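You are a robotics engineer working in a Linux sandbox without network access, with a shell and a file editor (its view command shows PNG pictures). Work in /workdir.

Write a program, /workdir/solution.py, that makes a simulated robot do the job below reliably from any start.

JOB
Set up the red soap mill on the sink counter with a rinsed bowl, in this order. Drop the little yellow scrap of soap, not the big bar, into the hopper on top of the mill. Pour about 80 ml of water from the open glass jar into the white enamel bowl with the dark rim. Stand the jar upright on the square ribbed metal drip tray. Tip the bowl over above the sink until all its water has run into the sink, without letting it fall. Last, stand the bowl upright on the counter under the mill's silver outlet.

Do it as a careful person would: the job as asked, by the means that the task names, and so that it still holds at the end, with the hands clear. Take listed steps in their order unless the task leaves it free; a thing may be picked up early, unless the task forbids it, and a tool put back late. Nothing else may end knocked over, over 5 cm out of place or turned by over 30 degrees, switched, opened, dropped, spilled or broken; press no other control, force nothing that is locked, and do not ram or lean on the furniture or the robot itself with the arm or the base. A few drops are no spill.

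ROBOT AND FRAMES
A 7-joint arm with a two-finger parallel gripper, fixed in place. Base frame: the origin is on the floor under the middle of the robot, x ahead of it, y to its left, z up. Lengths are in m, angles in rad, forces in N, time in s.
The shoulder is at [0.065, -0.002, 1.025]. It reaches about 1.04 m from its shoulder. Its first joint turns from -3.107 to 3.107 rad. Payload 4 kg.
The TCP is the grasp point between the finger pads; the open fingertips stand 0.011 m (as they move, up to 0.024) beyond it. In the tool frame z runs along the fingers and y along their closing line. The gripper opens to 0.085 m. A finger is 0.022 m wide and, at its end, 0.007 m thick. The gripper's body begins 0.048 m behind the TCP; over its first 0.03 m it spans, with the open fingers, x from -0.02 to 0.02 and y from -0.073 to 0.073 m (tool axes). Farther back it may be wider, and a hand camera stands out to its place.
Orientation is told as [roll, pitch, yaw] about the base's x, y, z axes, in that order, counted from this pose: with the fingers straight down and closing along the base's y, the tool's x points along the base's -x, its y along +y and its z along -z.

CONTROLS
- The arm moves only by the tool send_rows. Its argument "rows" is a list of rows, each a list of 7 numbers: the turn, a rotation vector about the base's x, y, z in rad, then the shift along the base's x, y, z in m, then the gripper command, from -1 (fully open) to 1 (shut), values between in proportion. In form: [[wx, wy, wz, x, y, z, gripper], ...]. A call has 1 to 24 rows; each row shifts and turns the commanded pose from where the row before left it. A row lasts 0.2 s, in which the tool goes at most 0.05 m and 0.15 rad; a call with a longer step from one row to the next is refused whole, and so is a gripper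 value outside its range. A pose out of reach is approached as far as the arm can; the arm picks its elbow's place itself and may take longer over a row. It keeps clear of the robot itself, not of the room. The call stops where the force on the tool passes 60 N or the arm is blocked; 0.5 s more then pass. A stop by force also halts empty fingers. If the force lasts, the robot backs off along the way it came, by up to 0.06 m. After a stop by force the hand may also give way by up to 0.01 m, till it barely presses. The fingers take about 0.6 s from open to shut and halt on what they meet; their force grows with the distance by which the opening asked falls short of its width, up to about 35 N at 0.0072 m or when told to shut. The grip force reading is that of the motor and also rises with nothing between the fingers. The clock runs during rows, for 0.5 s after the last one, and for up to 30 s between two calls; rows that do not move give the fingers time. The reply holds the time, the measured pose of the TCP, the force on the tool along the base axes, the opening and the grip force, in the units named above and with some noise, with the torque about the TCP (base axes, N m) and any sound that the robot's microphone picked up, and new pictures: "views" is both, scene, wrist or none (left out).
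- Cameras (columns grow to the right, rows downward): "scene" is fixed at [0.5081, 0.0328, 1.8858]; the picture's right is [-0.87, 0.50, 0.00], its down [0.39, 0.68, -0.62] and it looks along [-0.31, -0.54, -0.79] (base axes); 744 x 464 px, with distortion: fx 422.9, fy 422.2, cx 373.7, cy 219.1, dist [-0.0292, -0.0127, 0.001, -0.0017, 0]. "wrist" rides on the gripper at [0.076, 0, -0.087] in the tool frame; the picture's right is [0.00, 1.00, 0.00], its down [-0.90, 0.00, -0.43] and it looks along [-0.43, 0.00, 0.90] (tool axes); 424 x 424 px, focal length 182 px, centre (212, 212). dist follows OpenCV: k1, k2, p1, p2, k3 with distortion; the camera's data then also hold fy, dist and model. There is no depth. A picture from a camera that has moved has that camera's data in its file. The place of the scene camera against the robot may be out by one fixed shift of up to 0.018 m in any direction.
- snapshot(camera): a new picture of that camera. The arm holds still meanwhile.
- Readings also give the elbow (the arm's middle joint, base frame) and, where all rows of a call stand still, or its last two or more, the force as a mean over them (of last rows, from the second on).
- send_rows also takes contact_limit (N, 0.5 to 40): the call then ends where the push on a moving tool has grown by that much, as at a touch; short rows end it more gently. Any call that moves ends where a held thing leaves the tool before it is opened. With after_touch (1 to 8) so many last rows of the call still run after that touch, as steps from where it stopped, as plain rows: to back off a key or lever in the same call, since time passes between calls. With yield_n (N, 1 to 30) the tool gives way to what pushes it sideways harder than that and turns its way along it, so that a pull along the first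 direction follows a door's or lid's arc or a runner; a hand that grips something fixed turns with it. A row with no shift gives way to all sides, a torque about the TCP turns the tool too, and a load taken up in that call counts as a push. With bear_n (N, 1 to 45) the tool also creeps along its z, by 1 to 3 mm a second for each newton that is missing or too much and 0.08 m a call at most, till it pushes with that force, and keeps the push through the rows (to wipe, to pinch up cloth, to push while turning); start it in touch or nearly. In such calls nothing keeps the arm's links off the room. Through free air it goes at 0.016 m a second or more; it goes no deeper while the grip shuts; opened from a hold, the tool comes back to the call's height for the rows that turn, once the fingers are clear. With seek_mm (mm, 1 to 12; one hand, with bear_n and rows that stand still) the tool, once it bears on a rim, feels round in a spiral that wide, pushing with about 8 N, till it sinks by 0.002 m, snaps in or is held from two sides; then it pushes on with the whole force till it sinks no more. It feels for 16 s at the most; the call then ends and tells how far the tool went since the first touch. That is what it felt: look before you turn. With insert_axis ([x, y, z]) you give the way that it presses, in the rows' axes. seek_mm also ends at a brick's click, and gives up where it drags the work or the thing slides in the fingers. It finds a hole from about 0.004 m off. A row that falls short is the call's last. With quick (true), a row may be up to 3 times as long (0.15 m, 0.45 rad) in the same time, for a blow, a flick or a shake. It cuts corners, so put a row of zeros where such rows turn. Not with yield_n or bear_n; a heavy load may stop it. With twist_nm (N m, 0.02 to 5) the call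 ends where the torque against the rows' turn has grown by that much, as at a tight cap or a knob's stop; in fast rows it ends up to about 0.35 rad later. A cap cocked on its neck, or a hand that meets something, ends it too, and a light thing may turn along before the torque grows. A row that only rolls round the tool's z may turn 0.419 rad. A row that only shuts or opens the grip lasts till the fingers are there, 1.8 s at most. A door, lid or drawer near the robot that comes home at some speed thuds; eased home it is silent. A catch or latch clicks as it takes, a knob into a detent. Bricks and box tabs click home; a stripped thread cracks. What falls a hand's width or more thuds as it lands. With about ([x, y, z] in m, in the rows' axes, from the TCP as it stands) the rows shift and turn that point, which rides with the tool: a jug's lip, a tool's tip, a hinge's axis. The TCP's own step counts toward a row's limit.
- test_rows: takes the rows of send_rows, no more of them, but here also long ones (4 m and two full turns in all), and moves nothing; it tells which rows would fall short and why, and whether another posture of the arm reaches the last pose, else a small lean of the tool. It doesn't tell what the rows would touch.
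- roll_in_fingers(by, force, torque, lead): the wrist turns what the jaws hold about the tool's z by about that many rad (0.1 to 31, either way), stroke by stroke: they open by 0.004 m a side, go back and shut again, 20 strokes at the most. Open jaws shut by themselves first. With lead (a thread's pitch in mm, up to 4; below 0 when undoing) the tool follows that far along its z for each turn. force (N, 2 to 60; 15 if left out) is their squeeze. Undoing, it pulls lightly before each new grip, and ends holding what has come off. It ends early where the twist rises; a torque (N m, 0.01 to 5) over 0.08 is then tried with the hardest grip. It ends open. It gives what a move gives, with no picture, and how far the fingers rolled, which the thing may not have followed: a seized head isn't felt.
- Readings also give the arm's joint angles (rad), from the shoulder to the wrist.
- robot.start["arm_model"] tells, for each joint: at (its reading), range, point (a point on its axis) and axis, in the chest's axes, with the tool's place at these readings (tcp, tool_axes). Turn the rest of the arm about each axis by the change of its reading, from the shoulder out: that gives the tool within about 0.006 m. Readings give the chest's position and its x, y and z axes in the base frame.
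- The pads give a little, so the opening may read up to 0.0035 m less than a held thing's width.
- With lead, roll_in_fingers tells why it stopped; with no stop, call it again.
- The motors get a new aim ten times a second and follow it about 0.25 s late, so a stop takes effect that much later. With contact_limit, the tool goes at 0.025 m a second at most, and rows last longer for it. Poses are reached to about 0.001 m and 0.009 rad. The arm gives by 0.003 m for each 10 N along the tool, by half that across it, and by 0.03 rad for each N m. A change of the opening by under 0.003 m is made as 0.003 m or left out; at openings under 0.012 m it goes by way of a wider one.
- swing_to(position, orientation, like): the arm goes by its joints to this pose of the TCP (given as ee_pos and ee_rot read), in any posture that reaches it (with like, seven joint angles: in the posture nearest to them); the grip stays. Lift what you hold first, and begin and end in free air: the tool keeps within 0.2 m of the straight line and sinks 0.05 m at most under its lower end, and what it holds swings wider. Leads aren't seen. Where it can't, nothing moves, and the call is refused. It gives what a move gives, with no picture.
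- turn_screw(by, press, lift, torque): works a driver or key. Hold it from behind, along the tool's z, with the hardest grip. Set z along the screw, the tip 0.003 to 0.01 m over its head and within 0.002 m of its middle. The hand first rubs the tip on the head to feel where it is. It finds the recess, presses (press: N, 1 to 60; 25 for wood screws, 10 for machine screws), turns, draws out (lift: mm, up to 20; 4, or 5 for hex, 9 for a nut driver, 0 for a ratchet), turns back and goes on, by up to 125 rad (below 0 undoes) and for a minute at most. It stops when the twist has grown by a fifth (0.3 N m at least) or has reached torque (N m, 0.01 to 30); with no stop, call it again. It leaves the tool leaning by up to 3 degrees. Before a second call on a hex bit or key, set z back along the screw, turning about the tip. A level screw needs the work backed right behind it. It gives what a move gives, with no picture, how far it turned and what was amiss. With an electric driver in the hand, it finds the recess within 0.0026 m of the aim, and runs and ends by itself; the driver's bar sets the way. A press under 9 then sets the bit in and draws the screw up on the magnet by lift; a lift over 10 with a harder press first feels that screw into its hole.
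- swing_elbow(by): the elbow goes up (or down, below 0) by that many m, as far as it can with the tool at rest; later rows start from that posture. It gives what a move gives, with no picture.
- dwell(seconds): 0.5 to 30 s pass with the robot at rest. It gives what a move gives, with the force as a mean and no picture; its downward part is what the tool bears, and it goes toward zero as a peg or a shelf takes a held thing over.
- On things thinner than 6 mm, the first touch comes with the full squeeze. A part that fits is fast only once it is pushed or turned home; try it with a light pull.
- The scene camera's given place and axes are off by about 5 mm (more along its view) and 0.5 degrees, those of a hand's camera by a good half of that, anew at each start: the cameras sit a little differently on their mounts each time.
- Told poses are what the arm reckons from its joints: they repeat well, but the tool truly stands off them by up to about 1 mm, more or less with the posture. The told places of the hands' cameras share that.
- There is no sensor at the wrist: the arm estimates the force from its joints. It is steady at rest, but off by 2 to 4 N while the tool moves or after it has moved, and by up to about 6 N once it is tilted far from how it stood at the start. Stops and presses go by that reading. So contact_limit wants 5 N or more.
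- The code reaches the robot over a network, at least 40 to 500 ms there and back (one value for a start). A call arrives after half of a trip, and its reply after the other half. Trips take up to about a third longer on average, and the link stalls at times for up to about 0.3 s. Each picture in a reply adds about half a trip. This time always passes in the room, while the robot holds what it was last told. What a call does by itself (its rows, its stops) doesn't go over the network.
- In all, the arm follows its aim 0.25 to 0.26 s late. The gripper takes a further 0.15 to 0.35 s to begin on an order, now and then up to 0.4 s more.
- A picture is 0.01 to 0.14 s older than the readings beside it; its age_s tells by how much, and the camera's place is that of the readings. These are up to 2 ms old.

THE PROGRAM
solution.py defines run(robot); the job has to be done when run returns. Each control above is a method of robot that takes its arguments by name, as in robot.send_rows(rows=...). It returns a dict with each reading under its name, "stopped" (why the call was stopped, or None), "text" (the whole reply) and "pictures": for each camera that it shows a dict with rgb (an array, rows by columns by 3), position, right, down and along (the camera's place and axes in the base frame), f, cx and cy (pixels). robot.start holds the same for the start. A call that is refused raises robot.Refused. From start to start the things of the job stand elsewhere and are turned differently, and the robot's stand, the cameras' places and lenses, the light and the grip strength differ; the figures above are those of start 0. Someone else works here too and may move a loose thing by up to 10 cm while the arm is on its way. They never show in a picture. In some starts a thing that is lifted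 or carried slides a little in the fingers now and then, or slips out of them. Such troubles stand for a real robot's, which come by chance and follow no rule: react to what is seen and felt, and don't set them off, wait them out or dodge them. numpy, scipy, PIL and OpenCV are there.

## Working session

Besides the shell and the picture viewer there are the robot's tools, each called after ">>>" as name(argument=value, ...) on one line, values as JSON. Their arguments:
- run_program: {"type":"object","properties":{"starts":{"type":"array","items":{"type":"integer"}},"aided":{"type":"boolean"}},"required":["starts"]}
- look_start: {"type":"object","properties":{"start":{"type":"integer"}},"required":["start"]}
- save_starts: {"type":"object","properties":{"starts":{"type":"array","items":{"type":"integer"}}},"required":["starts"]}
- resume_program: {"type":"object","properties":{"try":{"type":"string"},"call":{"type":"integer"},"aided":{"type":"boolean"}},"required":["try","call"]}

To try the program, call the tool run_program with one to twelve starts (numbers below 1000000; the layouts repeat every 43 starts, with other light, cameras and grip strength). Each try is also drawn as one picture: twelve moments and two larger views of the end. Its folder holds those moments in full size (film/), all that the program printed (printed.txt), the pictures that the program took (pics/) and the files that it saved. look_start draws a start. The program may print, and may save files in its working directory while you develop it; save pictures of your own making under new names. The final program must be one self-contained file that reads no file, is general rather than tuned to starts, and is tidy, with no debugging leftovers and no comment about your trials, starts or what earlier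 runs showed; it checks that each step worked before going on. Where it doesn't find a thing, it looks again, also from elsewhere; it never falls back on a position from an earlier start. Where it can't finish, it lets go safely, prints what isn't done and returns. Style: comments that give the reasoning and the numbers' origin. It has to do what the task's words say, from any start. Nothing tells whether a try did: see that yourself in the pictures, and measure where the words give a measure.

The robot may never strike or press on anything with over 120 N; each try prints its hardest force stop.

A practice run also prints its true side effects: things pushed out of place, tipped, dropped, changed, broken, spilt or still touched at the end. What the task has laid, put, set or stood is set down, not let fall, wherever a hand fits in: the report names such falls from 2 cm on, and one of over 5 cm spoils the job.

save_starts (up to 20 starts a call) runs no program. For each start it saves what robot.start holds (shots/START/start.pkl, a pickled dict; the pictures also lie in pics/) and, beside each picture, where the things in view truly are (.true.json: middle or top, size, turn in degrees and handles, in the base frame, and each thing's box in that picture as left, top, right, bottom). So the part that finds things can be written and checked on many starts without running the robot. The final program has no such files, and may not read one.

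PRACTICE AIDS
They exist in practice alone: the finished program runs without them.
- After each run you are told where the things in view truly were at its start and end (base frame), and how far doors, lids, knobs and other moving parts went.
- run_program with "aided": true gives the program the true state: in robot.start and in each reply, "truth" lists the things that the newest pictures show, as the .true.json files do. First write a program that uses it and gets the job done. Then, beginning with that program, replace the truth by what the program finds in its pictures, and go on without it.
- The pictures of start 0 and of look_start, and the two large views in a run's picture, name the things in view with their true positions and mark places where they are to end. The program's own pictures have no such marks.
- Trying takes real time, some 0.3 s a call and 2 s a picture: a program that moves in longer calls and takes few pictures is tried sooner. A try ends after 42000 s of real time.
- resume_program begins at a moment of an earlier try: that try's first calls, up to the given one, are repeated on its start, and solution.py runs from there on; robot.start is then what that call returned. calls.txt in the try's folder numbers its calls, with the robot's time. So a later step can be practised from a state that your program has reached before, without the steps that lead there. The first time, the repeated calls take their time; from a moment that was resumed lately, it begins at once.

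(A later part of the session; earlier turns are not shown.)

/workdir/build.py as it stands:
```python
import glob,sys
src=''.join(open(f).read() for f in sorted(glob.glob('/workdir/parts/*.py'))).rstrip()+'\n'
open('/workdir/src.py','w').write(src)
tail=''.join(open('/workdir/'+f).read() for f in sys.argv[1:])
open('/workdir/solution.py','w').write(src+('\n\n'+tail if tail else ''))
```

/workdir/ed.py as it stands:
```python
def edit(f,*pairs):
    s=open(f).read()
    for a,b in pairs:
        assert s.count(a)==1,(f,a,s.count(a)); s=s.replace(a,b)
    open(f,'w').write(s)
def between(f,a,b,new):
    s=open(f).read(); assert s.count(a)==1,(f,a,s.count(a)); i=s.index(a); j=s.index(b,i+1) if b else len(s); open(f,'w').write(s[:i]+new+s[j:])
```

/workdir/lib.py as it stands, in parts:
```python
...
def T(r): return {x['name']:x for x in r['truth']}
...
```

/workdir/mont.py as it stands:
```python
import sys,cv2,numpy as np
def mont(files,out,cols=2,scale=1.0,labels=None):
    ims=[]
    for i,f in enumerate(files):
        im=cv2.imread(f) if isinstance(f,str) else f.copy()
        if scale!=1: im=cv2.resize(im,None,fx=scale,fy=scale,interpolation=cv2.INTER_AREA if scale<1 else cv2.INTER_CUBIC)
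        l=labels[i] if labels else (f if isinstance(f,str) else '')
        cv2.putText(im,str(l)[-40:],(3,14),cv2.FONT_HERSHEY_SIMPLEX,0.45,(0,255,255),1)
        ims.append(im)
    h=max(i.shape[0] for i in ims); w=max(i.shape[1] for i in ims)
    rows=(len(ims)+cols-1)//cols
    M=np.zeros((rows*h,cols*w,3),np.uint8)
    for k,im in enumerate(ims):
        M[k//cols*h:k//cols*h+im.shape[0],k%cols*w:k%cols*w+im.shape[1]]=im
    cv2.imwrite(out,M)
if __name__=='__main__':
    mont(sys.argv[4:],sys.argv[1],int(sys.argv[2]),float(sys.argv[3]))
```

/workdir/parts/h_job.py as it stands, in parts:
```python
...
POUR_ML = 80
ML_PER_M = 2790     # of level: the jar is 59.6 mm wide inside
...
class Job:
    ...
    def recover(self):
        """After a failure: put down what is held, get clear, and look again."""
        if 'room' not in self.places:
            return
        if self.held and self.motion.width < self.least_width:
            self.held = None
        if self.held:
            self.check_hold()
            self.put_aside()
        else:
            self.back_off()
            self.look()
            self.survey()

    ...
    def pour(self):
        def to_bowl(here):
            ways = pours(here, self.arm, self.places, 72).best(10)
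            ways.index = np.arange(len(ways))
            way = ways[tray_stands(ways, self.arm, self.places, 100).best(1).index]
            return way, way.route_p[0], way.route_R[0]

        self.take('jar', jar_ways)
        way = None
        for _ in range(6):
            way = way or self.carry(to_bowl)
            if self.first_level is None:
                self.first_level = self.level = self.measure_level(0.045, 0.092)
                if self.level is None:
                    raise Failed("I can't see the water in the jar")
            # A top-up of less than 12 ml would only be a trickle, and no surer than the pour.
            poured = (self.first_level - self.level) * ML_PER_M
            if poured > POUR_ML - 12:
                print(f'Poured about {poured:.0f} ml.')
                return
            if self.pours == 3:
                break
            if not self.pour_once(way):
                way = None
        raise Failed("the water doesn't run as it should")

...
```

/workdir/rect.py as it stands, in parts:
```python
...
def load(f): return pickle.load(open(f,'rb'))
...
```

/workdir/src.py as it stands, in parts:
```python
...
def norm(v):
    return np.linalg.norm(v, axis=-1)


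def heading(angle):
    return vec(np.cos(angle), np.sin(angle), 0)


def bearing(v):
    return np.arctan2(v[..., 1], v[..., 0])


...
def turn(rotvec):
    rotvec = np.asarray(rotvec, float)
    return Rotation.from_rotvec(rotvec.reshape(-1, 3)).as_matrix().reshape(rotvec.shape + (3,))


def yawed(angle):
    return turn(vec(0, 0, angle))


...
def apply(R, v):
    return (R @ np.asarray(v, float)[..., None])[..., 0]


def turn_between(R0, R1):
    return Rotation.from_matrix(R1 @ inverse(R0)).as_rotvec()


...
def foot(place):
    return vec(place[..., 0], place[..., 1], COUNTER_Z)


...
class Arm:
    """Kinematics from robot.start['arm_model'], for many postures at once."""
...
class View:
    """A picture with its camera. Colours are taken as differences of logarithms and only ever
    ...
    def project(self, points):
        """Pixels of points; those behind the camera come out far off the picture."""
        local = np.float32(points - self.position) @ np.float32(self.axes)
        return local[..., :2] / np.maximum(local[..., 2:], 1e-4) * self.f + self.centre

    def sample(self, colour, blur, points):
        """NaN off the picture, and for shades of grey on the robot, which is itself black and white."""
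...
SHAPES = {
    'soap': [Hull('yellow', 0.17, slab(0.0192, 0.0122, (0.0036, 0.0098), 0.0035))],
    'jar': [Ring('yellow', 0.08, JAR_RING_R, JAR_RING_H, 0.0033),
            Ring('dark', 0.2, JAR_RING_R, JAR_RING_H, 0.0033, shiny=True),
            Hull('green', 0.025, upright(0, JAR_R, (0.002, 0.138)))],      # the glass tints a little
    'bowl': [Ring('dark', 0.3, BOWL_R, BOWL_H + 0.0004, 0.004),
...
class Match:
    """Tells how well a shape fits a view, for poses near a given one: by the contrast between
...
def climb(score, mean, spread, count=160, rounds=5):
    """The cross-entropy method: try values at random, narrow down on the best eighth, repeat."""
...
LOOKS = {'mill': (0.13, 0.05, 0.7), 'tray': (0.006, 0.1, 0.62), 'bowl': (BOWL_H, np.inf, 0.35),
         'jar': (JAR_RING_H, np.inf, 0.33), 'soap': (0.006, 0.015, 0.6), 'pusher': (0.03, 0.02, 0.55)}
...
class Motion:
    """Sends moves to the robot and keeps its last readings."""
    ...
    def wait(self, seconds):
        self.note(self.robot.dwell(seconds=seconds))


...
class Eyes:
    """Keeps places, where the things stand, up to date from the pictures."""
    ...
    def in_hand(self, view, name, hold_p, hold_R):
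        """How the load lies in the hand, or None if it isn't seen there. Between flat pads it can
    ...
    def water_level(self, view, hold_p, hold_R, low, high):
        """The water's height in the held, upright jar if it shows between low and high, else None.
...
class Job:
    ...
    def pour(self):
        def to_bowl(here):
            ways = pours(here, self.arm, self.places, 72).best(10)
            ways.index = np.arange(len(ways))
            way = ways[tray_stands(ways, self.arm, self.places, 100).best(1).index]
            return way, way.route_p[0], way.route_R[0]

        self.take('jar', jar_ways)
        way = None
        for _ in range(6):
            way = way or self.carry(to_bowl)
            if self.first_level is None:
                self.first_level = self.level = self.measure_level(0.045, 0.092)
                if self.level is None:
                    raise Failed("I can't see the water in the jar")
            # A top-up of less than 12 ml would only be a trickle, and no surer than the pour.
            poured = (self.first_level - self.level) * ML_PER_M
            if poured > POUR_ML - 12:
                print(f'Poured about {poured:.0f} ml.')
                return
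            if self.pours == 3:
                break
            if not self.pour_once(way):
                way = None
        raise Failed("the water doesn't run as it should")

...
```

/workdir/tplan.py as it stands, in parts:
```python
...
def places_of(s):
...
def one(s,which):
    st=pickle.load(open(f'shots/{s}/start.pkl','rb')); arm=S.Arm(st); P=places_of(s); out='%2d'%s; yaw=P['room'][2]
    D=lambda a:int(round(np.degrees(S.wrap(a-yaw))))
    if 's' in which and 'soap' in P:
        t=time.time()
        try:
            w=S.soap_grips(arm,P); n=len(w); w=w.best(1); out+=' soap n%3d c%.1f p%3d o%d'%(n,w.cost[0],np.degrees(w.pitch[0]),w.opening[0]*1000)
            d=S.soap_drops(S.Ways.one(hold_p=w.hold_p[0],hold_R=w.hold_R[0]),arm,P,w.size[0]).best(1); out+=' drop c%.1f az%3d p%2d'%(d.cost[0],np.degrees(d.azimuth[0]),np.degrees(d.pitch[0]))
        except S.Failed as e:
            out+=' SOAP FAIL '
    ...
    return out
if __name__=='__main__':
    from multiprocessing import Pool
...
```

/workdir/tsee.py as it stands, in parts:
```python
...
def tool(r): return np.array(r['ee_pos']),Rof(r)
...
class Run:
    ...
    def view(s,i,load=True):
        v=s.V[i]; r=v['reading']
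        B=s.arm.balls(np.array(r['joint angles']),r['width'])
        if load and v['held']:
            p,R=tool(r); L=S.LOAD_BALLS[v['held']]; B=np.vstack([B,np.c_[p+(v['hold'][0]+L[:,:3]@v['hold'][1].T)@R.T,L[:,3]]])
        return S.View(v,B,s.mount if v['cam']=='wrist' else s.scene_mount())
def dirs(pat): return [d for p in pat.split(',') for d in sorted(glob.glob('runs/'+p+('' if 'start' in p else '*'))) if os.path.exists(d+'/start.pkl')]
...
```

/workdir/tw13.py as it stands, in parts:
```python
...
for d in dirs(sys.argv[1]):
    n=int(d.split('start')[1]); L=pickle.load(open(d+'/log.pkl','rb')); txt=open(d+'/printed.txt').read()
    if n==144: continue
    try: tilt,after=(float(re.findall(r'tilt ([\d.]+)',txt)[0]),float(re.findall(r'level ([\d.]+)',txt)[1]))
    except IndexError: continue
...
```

>>> resume_program(try="022_start137", call=62)

```text
start 137: the program ran to its end; ended at 143 s after 12 calls; force stops 0; side effects: spilled 80 ml or g; sill jar is still touched; something was spilt; picture: runs/024_start137/film.png
truly, at the start (base frame, m): soap end middle [0.028, -0.588, 0.916], turned -177.0 degrees; soap mill hopper top [0.057, -0.693, 1.086], turned -135.0 degrees; glass jar middle [0.204, -0.38, 0.996], turned 175.0 degrees; enamel bowl middle [0.327, -0.477, 0.94], turned 89.0 degrees; drip tray top [0.415, -0.712, 0.911], turned 135.0 degrees; sink bowl middle [0.683, -0.302, 0.752], turned -135.0 degrees; mill catch spot top [0.119, -0.631, 0.91], turned 135.0 degrees
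truly, at the end (base frame, m): soap end middle [0.062, -0.697, 1.091], turned -138.0 degrees; soap mill hopper top [0.057, -0.693, 1.086], turned -135.0 degrees; glass jar middle [0.205, -0.597, 1.044], turned 161.0 degrees; enamel bowl middle [0.327, -0.477, 0.94], turned 89.0 degrees; drip tray top [0.415, -0.712, 0.911], turned 135.0 degrees; sink bowl middle [0.683, -0.302, 0.752], turned -135.0 degrees; mill catch spot top [0.119, -0.631, 0.91], turned 135.0 degrees; soap mill crank middle [0.045, -0.705, 1.045], turned to 0.0 degrees (shut 0.0, open 360.0); soap mill pusher middle [0.177, -0.771, 0.951], turned -135.0 degrees; ribbed drip tray middle [0.415, -0.712, 0.916], turned 135.0 degrees; top wash counter drawer middle [0.119, -0.767, 0.787], slid to 0.0 (shut 0.0, open 0.475); iron water filter tap middle [0.417, -0.757, 1.229], turned to 0.0 degrees (shut 0.0, open 90.0); conditioner dispenser plunger middle [0.265, -0.916, 1.178], slid to -0.0 (shut 0.0, open 0.022); dosing cup middle [-0.052, -0.924, 0.948], turned -135.0 degrees; second wash counter drawer middle [0.119, -0.767, 0.641], slid to -0.0 (shut 0.0, open 0.475)
truly, parts that move: tap spout turns from 0 (shut) to 60 (open) degrees: 0 at the start, 0 to 0 on the way, 0 at the end; soap mill crank turns from 0 (shut) to 360 (open) degrees: -0 at the start, -0 to -0 on the way, 0 at the end; iron water filter tap turns from 0 (shut) to 90 (open) degrees: 0 at the start, 0 to 0 on the way, 0 at the end; conditioner dispenser plunger slides from 0 (shut) to 22 (open) mm: -0 at the start, -0 to -0 on the way, -0 at the end; top wash counter drawer slides from 0 (shut) to 475 (open) mm: 0 at the start, 0 to 0 on the way, 0 at the end; second wash counter drawer slides from 0 (shut) to 475 (open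) mm: 0 at the start, 0 to 0 on the way, -0 at the end; tap lever turns from 0 (shut) to 40 (open) degrees: -0 at the start, -0 to -0 on the way, -0 at the end
022_start137 ga 1.6
  level 74.5 call 2
  goal 45.8 tilt 86.8
  level 49.3 call 12
my ml 70.2 ga 1.3
calls 12 pictures 5 t 142.8 cpu 2
```

```bash
cd /workdir && export OMP_NUM_THREADS=1 OPENBLAS_NUM_THREADS=1
cat > tw14.py <<'EOF'
from tsee import *
import sys
ims=[];L=[]
for d in dirs(sys.argv[1]):
    V=[pickle.load(open(f,'rb')) for f in sorted(glob.glob(d+'/v*.pkl'))]
    for v in [v for v in V if 'measure_level' in v['who']][:2]:
        view=S.View(v,[],v['mounts']['wrist']); p,R=tool(v['reading']); hp,hR=v['hold']; P=p+R@hp; ax=R@hR[:,2]
        levels=np.arange(0.1,0.015,-0.00025); ang=np.linspace(-1.3,1.3,220); arc=S.WATER_R*S.heading(S.bearing(P-view.position)-ang)
        pts=P+levels[:,None,None]*ax+arc; uv=view.project(pts)
        im=cv2.remap(np.float32(v['rgb'][...,::-1]),uv,None,cv2.INTER_CUBIC); im=np.uint8(np.clip((im-im.mean())*3+128,0,255))
        wet=np.median(view.sample('wet',0.5,pts[:,np.abs(ang)<0.7]),1); wet=S.gaussian_filter1d(wet,2); wet-=np.median(wet[:40])
        im=np.ascontiguousarray(np.hstack([im,np.full((len(im),130,3),255,np.uint8)]))
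        cv2.polylines(im,[np.int32(np.c_[250+wet*400,np.arange(len(wet))])],False,(255,0,0))
        for l in range(20,100,10): y=int((100-l)*4); cv2.line(im,(215,y),(226,y),(0,0,255)); cv2.putText(im,str(l),(226,y+4),0,0.35,(0,0,255))
        l=S.Eyes.water_level(type('E',(),{'motion':type('M',(),dict(p=p,R=R))}),view,hp,hR,0.022,0.092)
        if l: y=int((0.1-l)*4000); cv2.line(im,(200,y),(350,y),(0,160,0))
        ims.append(im); L.append('%s %s %.1f'%(d[5:8],d[14:],1000*(l or 0)))
mont(ims,'v/a.png',int(sys.argv[2]),float(sys.argv[3]),L)
EOF
python3 tw14.py 024_start137,023_start173,016_start122,022_start133 4 1.0
```

```text
(no output)
```

View /workdir/v/a.png

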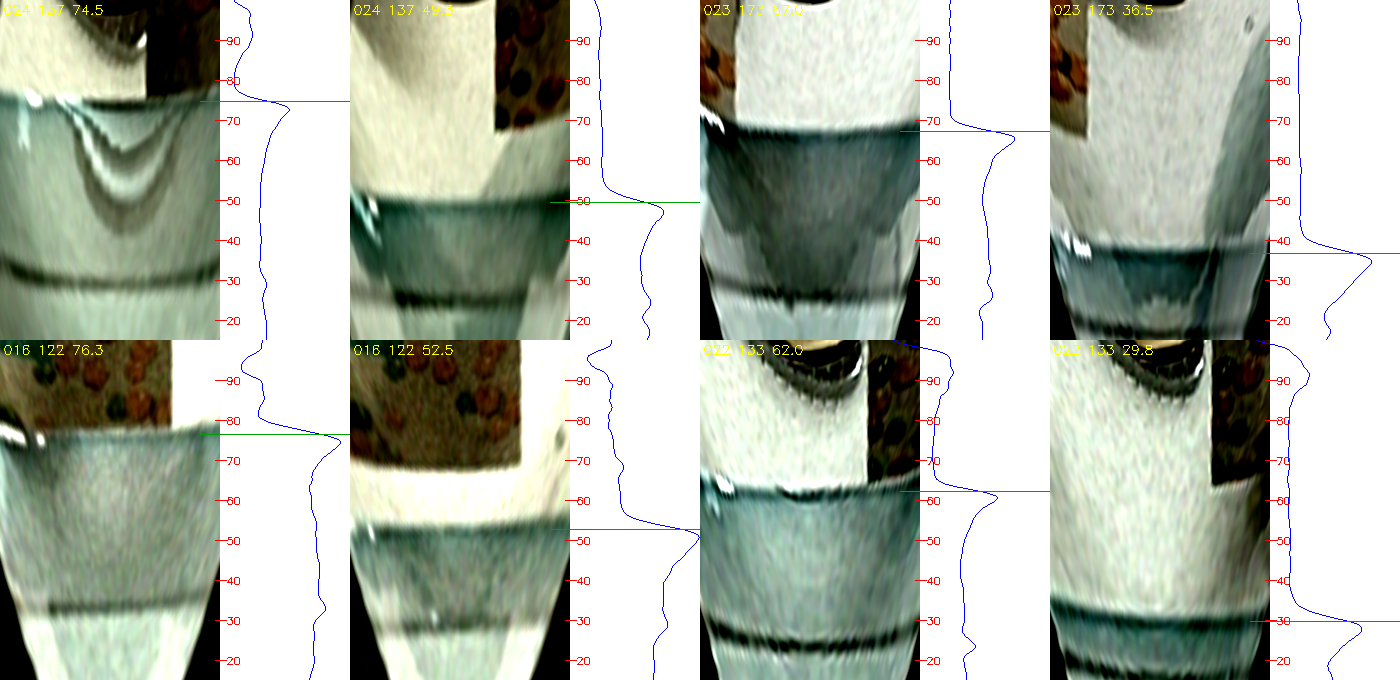

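```bash
cd /workdir && export OMP_NUM_THREADS=1 OPENBLAS_NUM_THREADS=1 && cat > tm2.py <<'EOF'
from tsee import *
from tplan import places_of
import sys
def joint(looks,mount,mill,doubt,gaps,wt=(1,1,0.5)):
    x=np.r_[mount,mill]
    for gap in gaps:
        M=[]
        for pic,p,R,balls in looks:
            v=S.View(pic,balls,x[:6]); room=x[6:]-S.apply(S.yawed(x[8]),S.MILL_AT)
            M+=[(v,'pads',S.Match(S.View(pic,[],x[:6]),S.SHAPES['pads'],p,R,gap),p,R),(v,'room',S.Match(v,S.SHAPES['room'],S.foot(room),S.yawed(x[8]),gap,200),0,0),(v,'mill',S.Match(v,S.SHAPES['mill'],S.foot(x[6:]),S.yawed(x[8]),gap,24),0,0)]
        x0=x.copy()
        def score(X):
            t=0; d=X[:,:6]-x0[:6]
            for v,n,m,p,R in M:
                if n!='pads': R=S.yawed(X[:,8]); p=S.foot(X[:,6:]-(n=='room')*S.apply(R,S.MILL_AT))
                back=v.axes@S.turn(-d[:,3:])@v.axes.T
                t=t+dict(pads=wt[0],room=wt[1],mill=wt[2])[n]*m(v.position+S.apply(back,p-v.position-d[:,:3]@v.axes.T),back@R)
            return t/len(looks)-0.002*((X[:,:6]/doubt)**2).sum(1)
        x=S.climb(score,x,np.r_[0.0007,0.0007,0.0007,0.004,0.004,0.004,0.0015,0.0015,0.003]*gap/2,300,10)
    return x
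def one(d):
    n=int(d.split('start')[1]); txt=open(d+'/printed.txt').read(); st=pickle.load(open(d+'/start.pkl','rb')); arm=S.Arm(st)
    try: tilt,after=(float(re.findall(r'tilt ([\d.]+)',txt)[0]),float(re.findall(r'level ([\d.]+)',txt)[1]))
    except IndexError: return
    V=[pickle.load(open(f,'rb')) for f in sorted(glob.glob(d+'/v*.pkl'))]
    W=[(st['pictures']['wrist'],st)]+[(v,v['reading']) for v in V if v['cam']=='wrist'][:2]
    looks=[(pic,*tool(r),arm.balls(np.array(r['joint angles']),r['width'])) for pic,r in W]
    m0=V[-1]['mounts']['wrist']; t=time.time(); x=joint(looks,m0,V[-1]['places']['mill'],np.repeat([0.003,0.005],3),(2,1.5,1.5)); t=time.time()-t
    lv=[]
    for m in (m0,x[:6]):
        for v in [v for v in V if 'measure_level' in v['who']][:2]:
            view=S.View(v,arm.balls(np.array(v['reading']['joint angles']),v['reading']['width']),m); p,R=tool(v['reading']); E=type('E',(),{'motion':type('M',(),dict(p=p,R=R))})
            h=S.Eyes.in_hand(E,view,'jar',*v['hold']) or v['hold']; lv.append(1000*(S.Eyes.water_level(E,view,*h,0.022,0.092) or np.nan))
    mp=41-3.95*(tilt-88); P=places_of(n%43)
    return n,lv[1]-mp,lv[3]-mp,lv[2]-lv[0],1000*(x[3]-m0[3]),1000*S.norm(V[-1]['places']['mill'][:2]-P['mill'][:2]),1000*S.norm(x[6:8]-P['mill'][:2]),t
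if __name__=='__main__':
    from multiprocessing import Pool
    with Pool(2) as p: X=np.array([x for x in p.map(one,[d for d in dirs(sys.argv[1]) if not d.endswith('144')]) if x])
    np.set_printoptions(precision=1); print(X[-12:]); X=X[np.isfinite(X).all(1)]; np.set_printoptions(precision=2); print(X.mean(0),X.std(0),np.corrcoef(X[:,1],X[:,4])[0,1])
EOF
time python3 tm2.py 015,016,019,022
```

```text
[[127.   -2.3  -2.1   0.    0.4   1.5   1.7   1. ]
 [128.    1.8   1.8  -0.2  -2.7   0.6   0.3   1.1]
 [129.   -1.9  -0.9   0.   -0.5   0.5   0.2   1.1]
 [131.    2.6   2.8   0.2   1.    1.8   1.7   1.1]
 [132.    1.2   1.2   0.   -0.4   1.2   1.6   1.1]
 [133.   -3.7  -3.    0.8   2.7   2.1   1.9   1. ]
 [134.   -0.1  -0.1   0.2   0.5   0.9   0.9   1. ]
 [135.   -1.6  -1.6   0.    0.    0.9   1.    1.1]
 [136.   -0.8  -0.1   0.    2.2   1.7   2.2   1.2]
 [137.    3.6   3.9   0.   -0.5   1.1   1.3   1.1]
 [173.   -3.7  -3.5  -0.2   0.2   1.8   1.3   1.2]
 [187.    2.6   1.9  -0.5  -3.3   0.7   0.7   1.1]]
[128.     0.01   0.09   0.04   0.39   1.39   1.27   1.17] [18.6   2.53  2.38  0.36  2.05  0.63  0.48  0.07] -0.17801268034085838
real	0m58.699s
user	1m33.072s
sys	0m4.540s
```

```bash
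cd /workdir && export OMP_NUM_THREADS=1 OPENBLAS_NUM_THREADS=1 && cat > tw15.py <<'EOF'
from tsee import *
import sys
ims=[];L=[]
for d in dirs(sys.argv[1]):
    V=[pickle.load(open(f,'rb')) for f in sorted(glob.glob(d+'/v*.pkl'))]
    for v in [v for v in V if 'measure_level' in v['who']][int(sys.argv[4]):][:1]:
        view=S.View(v,[],v['mounts']['wrist']); p,R=tool(v['reading']); hp,hR=v['hold']; P=p+R@hp; ax=R@hR[:,2]
        levels=np.arange(0.085,0.0,-0.0004); ang=np.linspace(-1.3,1.3,130); arc=S.WATER_R*S.heading(S.bearing(P-view.position)-ang)
        pts=P+levels[:,None,None]*ax+arc; uv=view.project(pts)
        im=cv2.remap(np.float32(v['rgb'][...,::-1]),uv,None,cv2.INTER_CUBIC); im=np.uint8(np.clip((im-np.median(im))*2.5+128,0,255))
        for l in range(10,90,10): y=int((85-l)*2.5); cv2.line(im,(124,y),(130,y),(0,0,255))
        ims.append(im); L.append('%s p%.0f'%(d[14:],np.degrees(np.arcsin(-R[2,2]))))
mont(ims,'v/a.png',int(sys.argv[2]),float(sys.argv[3]),L)
EOF
python3 tw15.py 015,016,019,022 12 1.0 0
```

```text
(no output)
```

View /workdir/v/a.png

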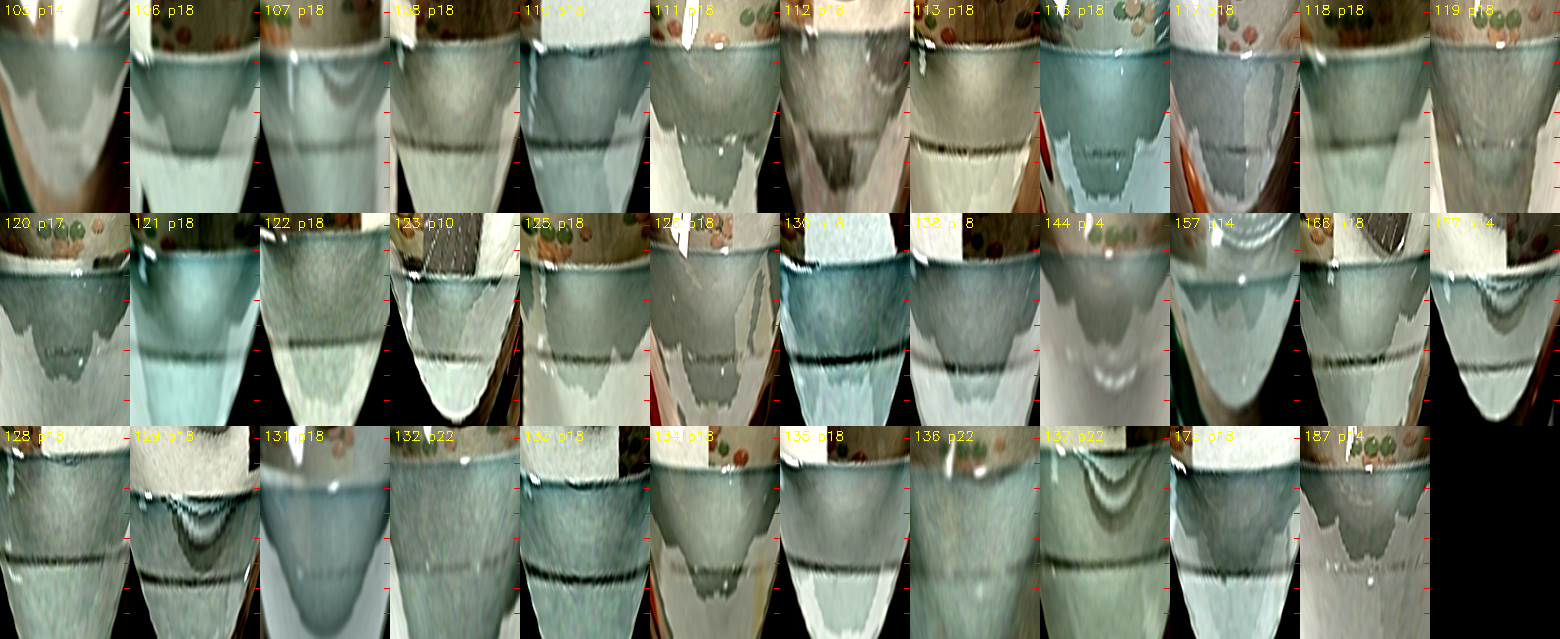

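```bash
cd /workdir && export OMP_NUM_THREADS=1 OPENBLAS_NUM_THREADS=1 && cat > tw16.py <<'EOF'
from tsee import *
from tplan import places_of
import sys
out=[]
for d in dirs('015,016,019,022'):
    n=int(d.split('start')[1])
    if n not in (106,107,108,110,113,116,118,121,122,123,125,126,130,138,166,127,128,129,133,134,135,137,173,132,120,117,119): continue
    txt=open(d+'/printed.txt').read(); tilt=float(re.findall(r'tilt ([\d.]+)',txt)[0]); first,after=map(float,re.findall(r'level ([\d.]+)',txt)[:2])
    V=[pickle.load(open(f,'rb')) for f in sorted(glob.glob(d+'/v*.pkl'))]; L=pickle.load(open(d+'/log.pkl','rb'))
    v=[v for v in V if 'measure_level' in v['who']][0]
    view=S.View(v,[],v['mounts']['wrist']); p,R=tool(v['reading']); hp,hR=v['hold']; P=p+R@hp; ax=R@hR[:,2]
    levels=np.arange(0.014,0.042,0.00025); arc=S.WATER_R*S.heading(S.bearing(P-view.position)+np.linspace(-0.3,0.3,15))
    dk=np.median(view.sample('dark',0.5,P+levels[:,None,None]*ax+arc),1); r=S.gaussian_filter1d(dk,3)-S.gaussian_filter1d(dk,12); line=1000*levels[12:-12][np.argmax(r[12:-12])]
    G=[x for x in L if x[2].startswith('pour') and 'open_to' in x[2] and x[4]['width']<0.066 and x[0]<v['call']][-1]; pg,Rg=tool(G[4])
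    lean=np.degrees(S.turn_between(np.eye(3),Rg@hR)@Rg[:,1]); h=1000*(hR.T@hp); gh=-h[2]-1000*(pg[2]-0.91)
    out.append((line-0.23*first,after-(41-3.95*(tilt-88)),h[0],lean,gh,first,1000*G[4]['width'],np.degrees(np.arcsin(-R[2,2]))))
X=np.array(out); K='a res ga lean gh first w pitch'.split(); print(len(X),K); print(np.corrcoef(X.T).round(2)[:2],X.mean(0).round(2),X.std(0).round(2))
for y,c in ((0,[2]),(0,[2,3]),(0,[2,3,4]),(1,[0]),(1,[0,6]),(1,[0,2])):
    A=np.c_[np.ones(len(X)),X[:,c]-X[:,c].mean(0)]; b=np.linalg.lstsq(A,X[:,y],rcond=None)[0]; print(K[y],[K[i] for i in c],b.round(2),'sd %.2f'%(X[:,y]-A@b).std())
EOF
python3 tw16.py
```

```text
27 ['a', 'res', 'ga', 'lean', 'gh', 'first', 'w', 'pitch']
[[ 1.    0.39 -0.25  0.06 -0.11  0.34  0.    0.01]
 [ 0.39  1.   -0.64 -0.29 -0.21  0.33  0.38  0.08]] [10.95 -0.12  0.71 -0.04  0.31 65.3  62.62 17.76] [2.5  2.5  1.35 0.34 0.7  4.83 0.67 2.04]
a ['ga'] [10.95 -0.46] sd 2.42
a ['ga', 'lean'] [10.95 -0.53  1.02] sd 2.40
a ['ga', 'lean', 'gh'] [10.95 -0.62  1.41 -0.72] sd 2.35
res ['a'] [-0.12  0.39] sd 2.30
res ['a', 'w'] [-0.12  0.39  1.42] sd 2.10
res ['a', 'ga'] [-0.12  0.24 -1.08] sd 1.82
```

```bash
cd /workdir && export OMP_NUM_THREADS=1 OPENBLAS_NUM_THREADS=1
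cat > /tmp/e3.py <<'EOF'
import sys; sys.path.insert(0,'/workdir')
from ed import edit, between
edit('parts/h_job.py', ('''            # A top-up of less than 12 ml would only be a trickle, and no surer than the pour.
            poured = (self.first_level - self.level) * ML_PER_M
            if poured > POUR_ML - 12:''','''            # A top-up adds 15 to 20 ml however it is aimed, and the levels tell the amount to 5 ml.
            poured = (self.first_level - self.level) * ML_PER_M
            if poured > POUR_ML - 17:'''),
('''            return
        if self.held and self.motion.width < self.least_width:''','''            return
        self.motion.wait(1)     # for what has slipped to come to rest, and the fingers to shut
        if self.held and self.motion.width < self.least_width:'''))
EOF
python3 /tmp/e3.py; cat > dev_slip.py <<'EOF'
# ---- development only: let each load go once, as if it had slipped
_send=Motion.send; _sl={}
def _send2(self,rows,**kw):
    job=self.robot.job; name=job.held; who=[x.name for x in _tb.extract_stack()]
    late=int(abs(job.start['ee_pos'][0])*1e4+abs(job.start['ee_pos'][2])*1e4)%2
    if name and name not in _sl and 'open_to' not in who and 'clearing' not in who and 'with_room' not in who:
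        shift=np.sum(rows,0)[3:]
        if ('take' in who and shift[2]>0.015 and (not late or name=='soap')) or (late and 'carry' in who and norm(shift[:2])>0.03):
            _sl[name]=1; k=max(2,int(len(rows)*(0.75 if 'take' in who else 0.4))); _send(self,rows[:k]); g=self.grip
            self.grip=max(g-0.4,-1); _send(self,np.zeros((4,6))); self.grip=g
            _send(self,np.zeros((2,6))); print('  SLIP',name,'late' if late else 'early','call',self.robot.n,'width %.4f'%self.width); return 'the held thing left the tool'
    return _send(self,rows,**kw)
Motion.send=_send2
EOF
python3 build.py dev_truth.py dev_log.py dev_slip.py
```

```text
(no output)
```

>>> run_program(starts=[19,20,21,22], aided=true)

```text
start 19: the program ran to its end; ended at 238 s after 126 calls; force stops 0; side effects: none; picture: runs/025_start19/film.png
truly, at the start (base frame, m): soap end middle [0.405, -0.421, 0.916], turned -76.0 degrees; soap mill hopper top [0.53, -0.5, 1.086], turned -90.0 degrees; glass jar middle [0.483, -0.24, 0.996], turned -112.0 degrees; enamel bowl middle [0.52, -0.106, 0.94], turned 70.0 degrees; drip tray top [0.705, -0.26, 0.911], turned -180.0 degrees; sink bowl middle [0.696, 0.22, 0.752], turned -90.0 degrees; mill catch spot top [0.53, -0.412, 0.91], turned -180.0 degrees
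truly, at the end (base frame, m): soap end middle [0.4, -0.413, 0.923], turned -19.0 degrees; soap mill hopper top [0.53, -0.5, 1.086], turned -90.0 degrees; glass jar middle [0.483, -0.24, 0.996], turned -112.0 degrees; enamel bowl middle [0.52, -0.106, 0.94], turned 70.0 degrees; drip tray top [0.705, -0.26, 0.911], turned -180.0 degrees; sink bowl middle [0.696, 0.22, 0.752], turned -90.0 degrees; mill catch spot top [0.53, -0.412, 0.91], turned -180.0 degrees; soap mill crank middle [0.53, -0.517, 1.045], turned to -0.0 degrees (shut 0.0, open 360.0); soap mill pusher middle [0.67, -0.47, 0.951], turned -90.0 degrees; top wash counter drawer middle [0.627, -0.509, 0.787], slid to 0.0 (shut 0.0, open 0.475); dosing cup middle [0.525, -0.74, 0.948], turned -90.0 degrees; ribbed drip tray middle [0.705, -0.26, 0.916], turned -180.0 degrees
truly, parts that move: iron water filter tap turns from 0 (shut) to 90 (open) degrees: 0 at the start, 0 to 0 on the way, 0 at the end; soap mill crank turns from 0 (shut) to 360 (open) degrees: -0 at the start, -0 to -0 on the way, -0 at the end; conditioner dispenser plunger slides from 0 (shut) to 22 (open) mm: -0 at the start, -0 to -0 on the way, -0 at the end; top wash counter drawer slides from 0 (shut) to 475 (open) mm: 0 at the start, 0 to 0 on the way, 0 at the end; second wash counter drawer slides from 0 (shut) to 475 (open) mm: 0 at the start, 0 to 0 on the way, 0 at the end
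  change at call 8 [('bowl', 'new'), ('mill', 37), ('room', 37)]
  SLIP soap late call 23 width 0.0160
the soap scrap into the hopper: a move was stopped (the held thing left the tool)
  change at call 31 [('soap', 'new')]
  change at call 40 [('soap', 'gone')]
  change at call 47 [('soap', 'new')]
the soap scrap into the hopper: the soap is not in the fingers
  change at call 69 [('soap', 'new')]
the soap scrap into the hopper: the soap is not in the fingers
  change at call 91 [('soap', 'new')]
the soap scrap into the hopper: the soap is not in the fingers
  change at call 113 [('soap', 'new')]
the soap scrap into the hopper: the soap is not in the fingers
Not done: the soap scrap into the hopper; 80 ml into the bowl; the jar onto the tray; the bowl emptied over the sink; the bowl under the outlet
calls 126 pictures 52 t 237.4 cpu 34

start 20: the program ran to its end; ended at 207 s after 133 calls; force stops 0; side effects: none; picture: runs/025_start20/film.png
truly, at the start (base frame, m): soap end middle [0.742, -0.184, 0.916], turned -68.0 degrees; soap mill hopper top [0.764, -0.014, 1.086], turned -45.0 degrees; glass jar middle [0.634, 0.21, 0.996], turned -32.0 degrees; enamel bowl middle [0.52, 0.1, 0.94], turned 116.0 degrees; drip tray top [0.792, 0.283, 0.911], turned -135.0 degrees; sink bowl middle [0.372, 0.613, 0.752], turned -45.0 degrees; mill catch spot top [0.701, 0.048, 0.91], turned -135.0 degrees; soap mill crank middle [0.776, -0.026, 1.045], turned to -0.0 degrees (shut 0.0, open 360.0)
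truly, at the end (base frame, m): soap end middle [0.768, -0.011, 1.106], turned 102.0 degrees; soap mill hopper top [0.764, -0.014, 1.086], turned -45.0 degrees; glass jar middle [0.527, 0.29, 0.996], turned -15.0 degrees; enamel bowl middle [0.52, 0.1, 0.94], turned 116.0 degrees; drip tray top [0.792, 0.283, 0.911], turned -135.0 degrees; sink bowl middle [0.372, 0.613, 0.752], turned -45.0 degrees; mill catch spot top [0.701, 0.048, 0.91], turned -135.0 degrees; ribbed drip tray middle [0.792, 0.283, 0.916], turned -135.0 degrees; iron water filter tap middle [0.828, 0.346, 1.229], turned to 0.0 degrees (shut 0.0, open 90.0); tap spout middle [0.482, 0.723, 1.182], turned to 0.0 degrees (shut 0.0, open 60.0); laundry soap bar middle [0.82, 0.495, 0.927], turned -45.0 degrees; tap lever middle [0.58, 0.736, 0.982], turned to -0.0 degrees (shut 0.0, open 40.0)
truly, parts that move: soap mill crank turns from 0 (shut) to 360 (open) degrees: -0 at the start, -0 to -0 on the way, -0 at the end; iron water filter tap turns from 0 (shut) to 90 (open) degrees: 0 at the start, 0 to 0 on the way, 0 at the end; conditioner dispenser plunger slides from 0 (shut) to 22 (open) mm: -0 at the start, -0 to -0 on the way, -0 at the end; detergent dispenser plunger slides from 0 (shut) to 22 (open) mm: -0 at the start, -0 to -0 on the way, -0 at the end; top wash counter drawer slides from 0 (shut) to 475 (open) mm: 0 at the start, 0 to 0 on the way, 0 at the end; tap spout turns from 0 (shut) to 60 (open) degrees: 0 at the start, 0 to 0 on the way, 0 at the end; tap lever turns from 0 (shut) to 40 (open) degrees: -0 at the start, -0 to -0 on the way, -0 at the end
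  SLIP soap late call 21 width 0.0161
the soap scrap into the hopper: a move was stopped (the held thing left the tool)
  change at call 26 [('soap', 'new')]
  level 68.3 call 76
  goal 39.6 tilt 88.4
  level 40.1 call 86
Poured about 79 ml.
  SLIP jar late call 90 width 0.0616
the jar onto the tray: a move was stopped (the held thing left the tool)
  unseen in hand jar call 92
  unseen in hand jar call 96
  STOP 99 recover>put_aside>set_down>glide>through>_send2>send stopped in row 4: the force on the tool changed by as much as was asked; the commanded pose now lies on the row's line, as far along as the tool got [0.0, 0.1, 0.3]
the jar onto the tray: the jar met something on the way down
  unseen in hand jar call 102
  unseen in hand jar call 104
  STOP 107 recover>put_aside>set_down>glide>through>_send2>send stopped in row 4: the force on the tool changed by as much as was asked; the commanded pose now lies on the row's line, as far along as the tool got [-0.6, 0.9, 0.6]
the jar onto the tray: the jar met something on the way down
  unseen in hand jar call 110
  unseen in hand jar call 112
  STOP 115 recover>put_aside>set_down>glide>through>_send2>send stopped in row 4: the force on the tool changed by as much as was asked; the commanded pose now lies on the row's line, as far along as the tool got [-1.7, 2.4, 1.7]
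the jar onto the tray: the jar met something on the way down
  unseen in hand jar call 118
  unseen in hand jar call 120
  STOP 123 recover>put_aside>set_down>glide>through>_send2>send stopped in row 4: the force on the tool changed by as much as was asked; the commanded pose now lies on the row's line, as far along as the tool got [-1.6, 1.7, 1.1]
the jar onto the tray: the jar met something on the way down
  unseen in hand jar call 126
  STOP 129 let_go>put_aside>set_down>glide>through>_send2>send stopped in row 4: the force on the tool changed by as much as was asked; the commanded pose now lies on the row's line, as far along as the tool got [-0.4, 1.0, 1.7]
  STOP 131 let_go>glide>through>_send2>send stopped in row 2: the force on the tool changed by as much as was asked; the commanded pose now lies on the row's line, as far along as the tool got [-0.2, 3.2, 1.6]
Not done: the jar onto the tray; the bowl emptied over the sink; the bowl under the outlet
calls 133 pictures 54 t 206.5 cpu 38

start 21: the program ran to its end; ended at 218 s after 143 calls; force stops 0; side effects: none; picture: runs/025_start21/film.png
truly, at the start (base frame, m): soap end middle [0.165, -0.52, 0.916], turned -35.0 degrees; soap mill hopper top [0.021, -0.728, 1.086], turned -135.0 degrees; glass jar middle [0.173, -0.626, 0.996], turned 50.0 degrees; enamel bowl middle [0.327, -0.524, 0.94], turned -105.0 degrees; drip tray top [0.378, -0.746, 0.911], turned 135.0 degrees; sink bowl middle [0.648, -0.337, 0.752], turned -135.0 degrees; mill catch spot top [0.083, -0.666, 0.91], turned 135.0 degrees
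truly, at the end (base frame, m): soap end middle [0.15, -0.501, 0.923], turned -30.0 degrees; soap mill hopper top [0.021, -0.728, 1.086], turned -135.0 degrees; glass jar middle [0.173, -0.626, 0.996], turned 50.0 degrees; enamel bowl middle [0.327, -0.524, 0.94], turned -105.0 degrees; drip tray top [0.378, -0.746, 0.911], turned 135.0 degrees; sink bowl middle [0.648, -0.337, 0.752], turned -135.0 degrees; mill catch spot top [0.083, -0.666, 0.91], turned 135.0 degrees; soap mill crank middle [0.009, -0.74, 1.045], turned to -0.0 degrees (shut 0.0, open 360.0); soap mill pusher middle [0.141, -0.806, 0.951], turned -135.0 degrees; ribbed drip tray middle [0.378, -0.746, 0.916], turned 135.0 degrees; top wash counter drawer middle [0.083, -0.803, 0.787], slid to 0.0 (shut 0.0, open 0.475); iron water filter tap middle [0.381, -0.793, 1.229], turned to 0.0 degrees (shut 0.0, open 90.0)
truly, parts that move: tap spout turns from 0 (shut) to 60 (open) degrees: 0 at the start, 0 to 0 on the way, 0 at the end; iron water filter tap turns from 0 (shut) to 90 (open) degrees: 0 at the start, 0 to 0 on the way, 0 at the end; soap mill crank turns from 0 (shut) to 360 (open) degrees: -0 at the start, -0 to -0 on the way, -0 at the end; conditioner dispenser plunger slides from 0 (shut) to 22 (open) mm: -0 at the start, -0 to -0 on the way, -0 at the end; top wash counter drawer slides from 0 (shut) to 475 (open) mm: 0 at the start, 0 to 0 on the way, 0 at the end; second wash counter drawer slides from 0 (shut) to 475 (open) mm: 0 at the start, 0 to 0 on the way, 0 at the end
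  change at call 6 [('bowl', 'new')]
  SLIP soap late call 22 width 0.0160
the soap scrap into the hopper: a move was stopped (the held thing left the tool)
  change at call 27 [('soap', 'new')]
  change at call 37 [('soap', 'gone')]
  change at call 40 [('soap', 'new')]
the soap scrap into the hopper: the soap is not in the fingers
  change at call 57 [('soap', 'new')]
  change at call 67 [('soap', 11)]
  change at call 80 [('soap', 8)]
the soap scrap into the hopper: the soap is not in the fingers
  change at call 106 [('soap', 'new')]
the soap scrap into the hopper: the soap is not in the fingers
  change at call 130 [('soap', 'new')]
the soap scrap into the hopper: the soap is not in the fingers
Not done: the soap scrap into the hopper; 80 ml into the bowl; the jar onto the tray; the bowl emptied over the sink; the bowl under the outlet
calls 143 pictures 65 t 217.4 cpu 33

start 22: the program ran to its end; ended at 238 s after 120 calls; force stops 0; side effects: none; picture: runs/025_start22/film.png
truly, at the start (base frame, m): soap end middle [0.354, 0.146, 0.916], turned 163.0 degrees; soap mill hopper top [0.658, 0.021, 1.086], turned -45.0 degrees; glass jar middle [0.786, 0.066, 0.996], turned -51.0 degrees; enamel bowl middle [0.424, 0.261, 0.94], turned -29.0 degrees; drip tray top [0.688, 0.316, 0.911], turned -135.0 degrees; sink bowl middle [0.266, 0.648, 0.752], turned -45.0 degrees; mill catch spot top [0.595, 0.083, 0.91], turned -135.0 degrees; soap mill crank middle [0.67, 0.009, 1.045], turned to -0.0 degrees (shut 0.0, open 360.0); soap mill pusher middle [0.735, 0.141, 0.951], turned -45.0 degrees
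truly, at the end (base frame, m): soap mill hopper top [0.658, 0.021, 1.086], turned -45.0 degrees; glass jar middle [0.567, 0.186, 0.996], turned -48.0 degrees; enamel bowl middle [0.424, 0.261, 0.94], turned -29.0 degrees; drip tray top [0.688, 0.316, 0.911], turned -135.0 degrees; sink bowl middle [0.266, 0.648, 0.752], turned -45.0 degrees; mill catch spot top [0.595, 0.083, 0.91], turned -135.0 degrees; ribbed drip tray middle [0.688, 0.316, 0.916], turned -135.0 degrees; soap mill pusher middle [0.735, 0.141, 0.951], turned -45.0 degrees; soap mill crank middle [0.67, 0.009, 1.045], turned to 0.0 degrees (shut 0.0, open 360.0); iron water filter tap middle [0.722, 0.381, 1.229], turned to 0.0 degrees (shut 0.0, open 90.0); laundry soap bar middle [0.716, 0.528, 0.927], turned -45.0 degrees; conditioner dispenser plunger middle [0.88, 0.23, 1.178], slid to -0.0 (shut 0.0, open 0.022)
truly, parts that move: soap mill crank turns from 0 (shut) to 360 (open) degrees: -0 at the start, -0 to -0 on the way, 0 at the end; iron water filter tap turns from 0 (shut) to 90 (open) degrees: 0 at the start, 0 to 0 on the way, 0 at the end; conditioner dispenser plunger slides from 0 (shut) to 22 (open) mm: -0 at the start, -0 to -0 on the way, -0 at the end; detergent dispenser plunger slides from 0 (shut) to 22 (open) mm: -0 at the start, -0 to -0 on the way, -0 at the end; tap lever turns from 0 (shut) to 40 (open) degrees: -0 at the start, -0 to -0 on the way, -0 at the end; tap spout turns from 0 (shut) to 60 (open) degrees: 0 at the start, 0 to 0 on the way, 0 at the end
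  change at call 5 [('jar', 'new')]
  change at call 14 [('soap', 81)]
  SLIP soap early call 33 width 0.0161
the soap scrap into the hopper: a move was stopped (the held thing left the tool)
  change at call 38 [('soap', 'new')]
  SLIP jar early call 109 width 0.0625
80 ml into the bowl: a move was stopped (the held thing left the tool)
  unseen in hand jar call 111
80 ml into the bowl: there is no clear way for the arm
  unseen in hand jar call 113
80 ml into the bowl: there is no clear way for the arm
  unseen in hand jar call 115
80 ml into the bowl: there is no clear way for the arm
  unseen in hand jar call 117
80 ml into the bowl: there is no clear way for the arm
  STOP 118 let_go>glide>through>_send2>send stopped in row 2: the force on the tool changed by as much as was asked; the commanded pose now lies on the row's line, as far along as the tool got [-0.2, 2.5, 3.9]
Not done: 80 ml into the bowl; the jar onto the tray; the bowl emptied over the sink; the bowl under the outlet
calls 120 pictures 46 t 238.2 cpu 44
```

```bash
cd /workdir && export OMP_NUM_THREADS=1 OPENBLAS_NUM_THREADS=1
cat > tsl.py <<'EOF'
from tsee import *
import sys,itertools
for d in dirs(sys.argv[1]):
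    V=[pickle.load(open(f,'rb')) for f in sorted(glob.glob(d+'/v*.pkl'))]; o=[]
    for name,g in itertools.groupby(V,lambda v:v['held']):
        g=list(g)
        if not name or len(g)<2: continue
        H=np.array([1000*v['hold'][1].T@v['hold'][0] for v in g]); W=np.array([1000*v['reading']['width'] for v in g])
        c=np.array([1000*g[0]['hold'][1].T@(v['hold'][0]+S.LOOKS[name][0]*v['hold'][1][:,2]) for v in g]); c-=c[0]
        rot=[np.degrees(S.norm(S.turn_between(g[0]['hold'][1],v['hold'][1]))) for v in g]
        if np.abs(c).max()>{'jar':3.2,'bowl':4.5,'soap':3.5}[name] or max(rot)>5: o.append('%s %s rot %.0f dw %.1f'%(name,' '.join('(%.0f %.0f %.0f)'%tuple(x) for x in np.unique(c.round(),axis=0,return_index=True)[0][np.argsort(np.unique(c.round(),axis=0,return_index=True)[1])][1:5]),max(rot),np.ptp(W)))
    if o: print(d[5:],' | '.join(o))
EOF
python3 tsl.py 012,015,016,017,018,019,022
```

```text
012_start17 jar (2 -0 -1) (3 -0 -2) rot 0 dw 0.0 | bowl (2 5 0) (2 5 1) rot 3 dw 0.0
015_start108 bowl (1 -4 1) (1 -5 1) rot 3 dw 0.0
016_start112 bowl (2 -4 3) (2 -4 2) (2 -5 1) rot 2 dw 0.0
016_start113 bowl (3 -4 3) (3 -5 4) rot 2 dw 0.0
016_start118 soap (-1 2 -3) (-0 2 -4) rot 0 dw 0.0 | bowl (1 -6 -1) (1 -4 -0) (1 -5 0) rot 3 dw 0.3
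016_start120 soap (-5 -1 1) (-4 -1 0) rot 3 dw 0.0
019_start138 jar (1 -0 2) rot 7 dw 0.0
019_start157 soap (9 -1 -1) rot 4 dw 0.0 | bowl (2 -4 2) (2 -5 3) rot 1 dw 0.0
022_start127 soap (7 -0 -0) (8 -1 1) rot 4 dw 0.0 | jar (2 -0 -1) (4 -0 -2) (4 0 -1) rot 0 dw 0.0
022_start128 soap (4 0 -1) (4 0 -0) rot 2 dw 0.0 | bowl (1 -4 2) (1 -3 2) (1 -5 2) (1 -4 3) rot 3 dw 0.0
022_start129 bowl (2 -4 3) (2 -4 4) (2 -5 4) rot 2 dw 0.0
022_start133 jar (3 1 -1) (4 1 0) (3 0 0) (3 -0 1) rot 0 dw 0.4
022_start135 bowl (1 5 2) (1 6 1) (2 6 2) rot 3 dw 0.3
022_start187 bowl (2 -4 2) (2 -5 2) (2 -5 1) rot 3 dw 0.0
```

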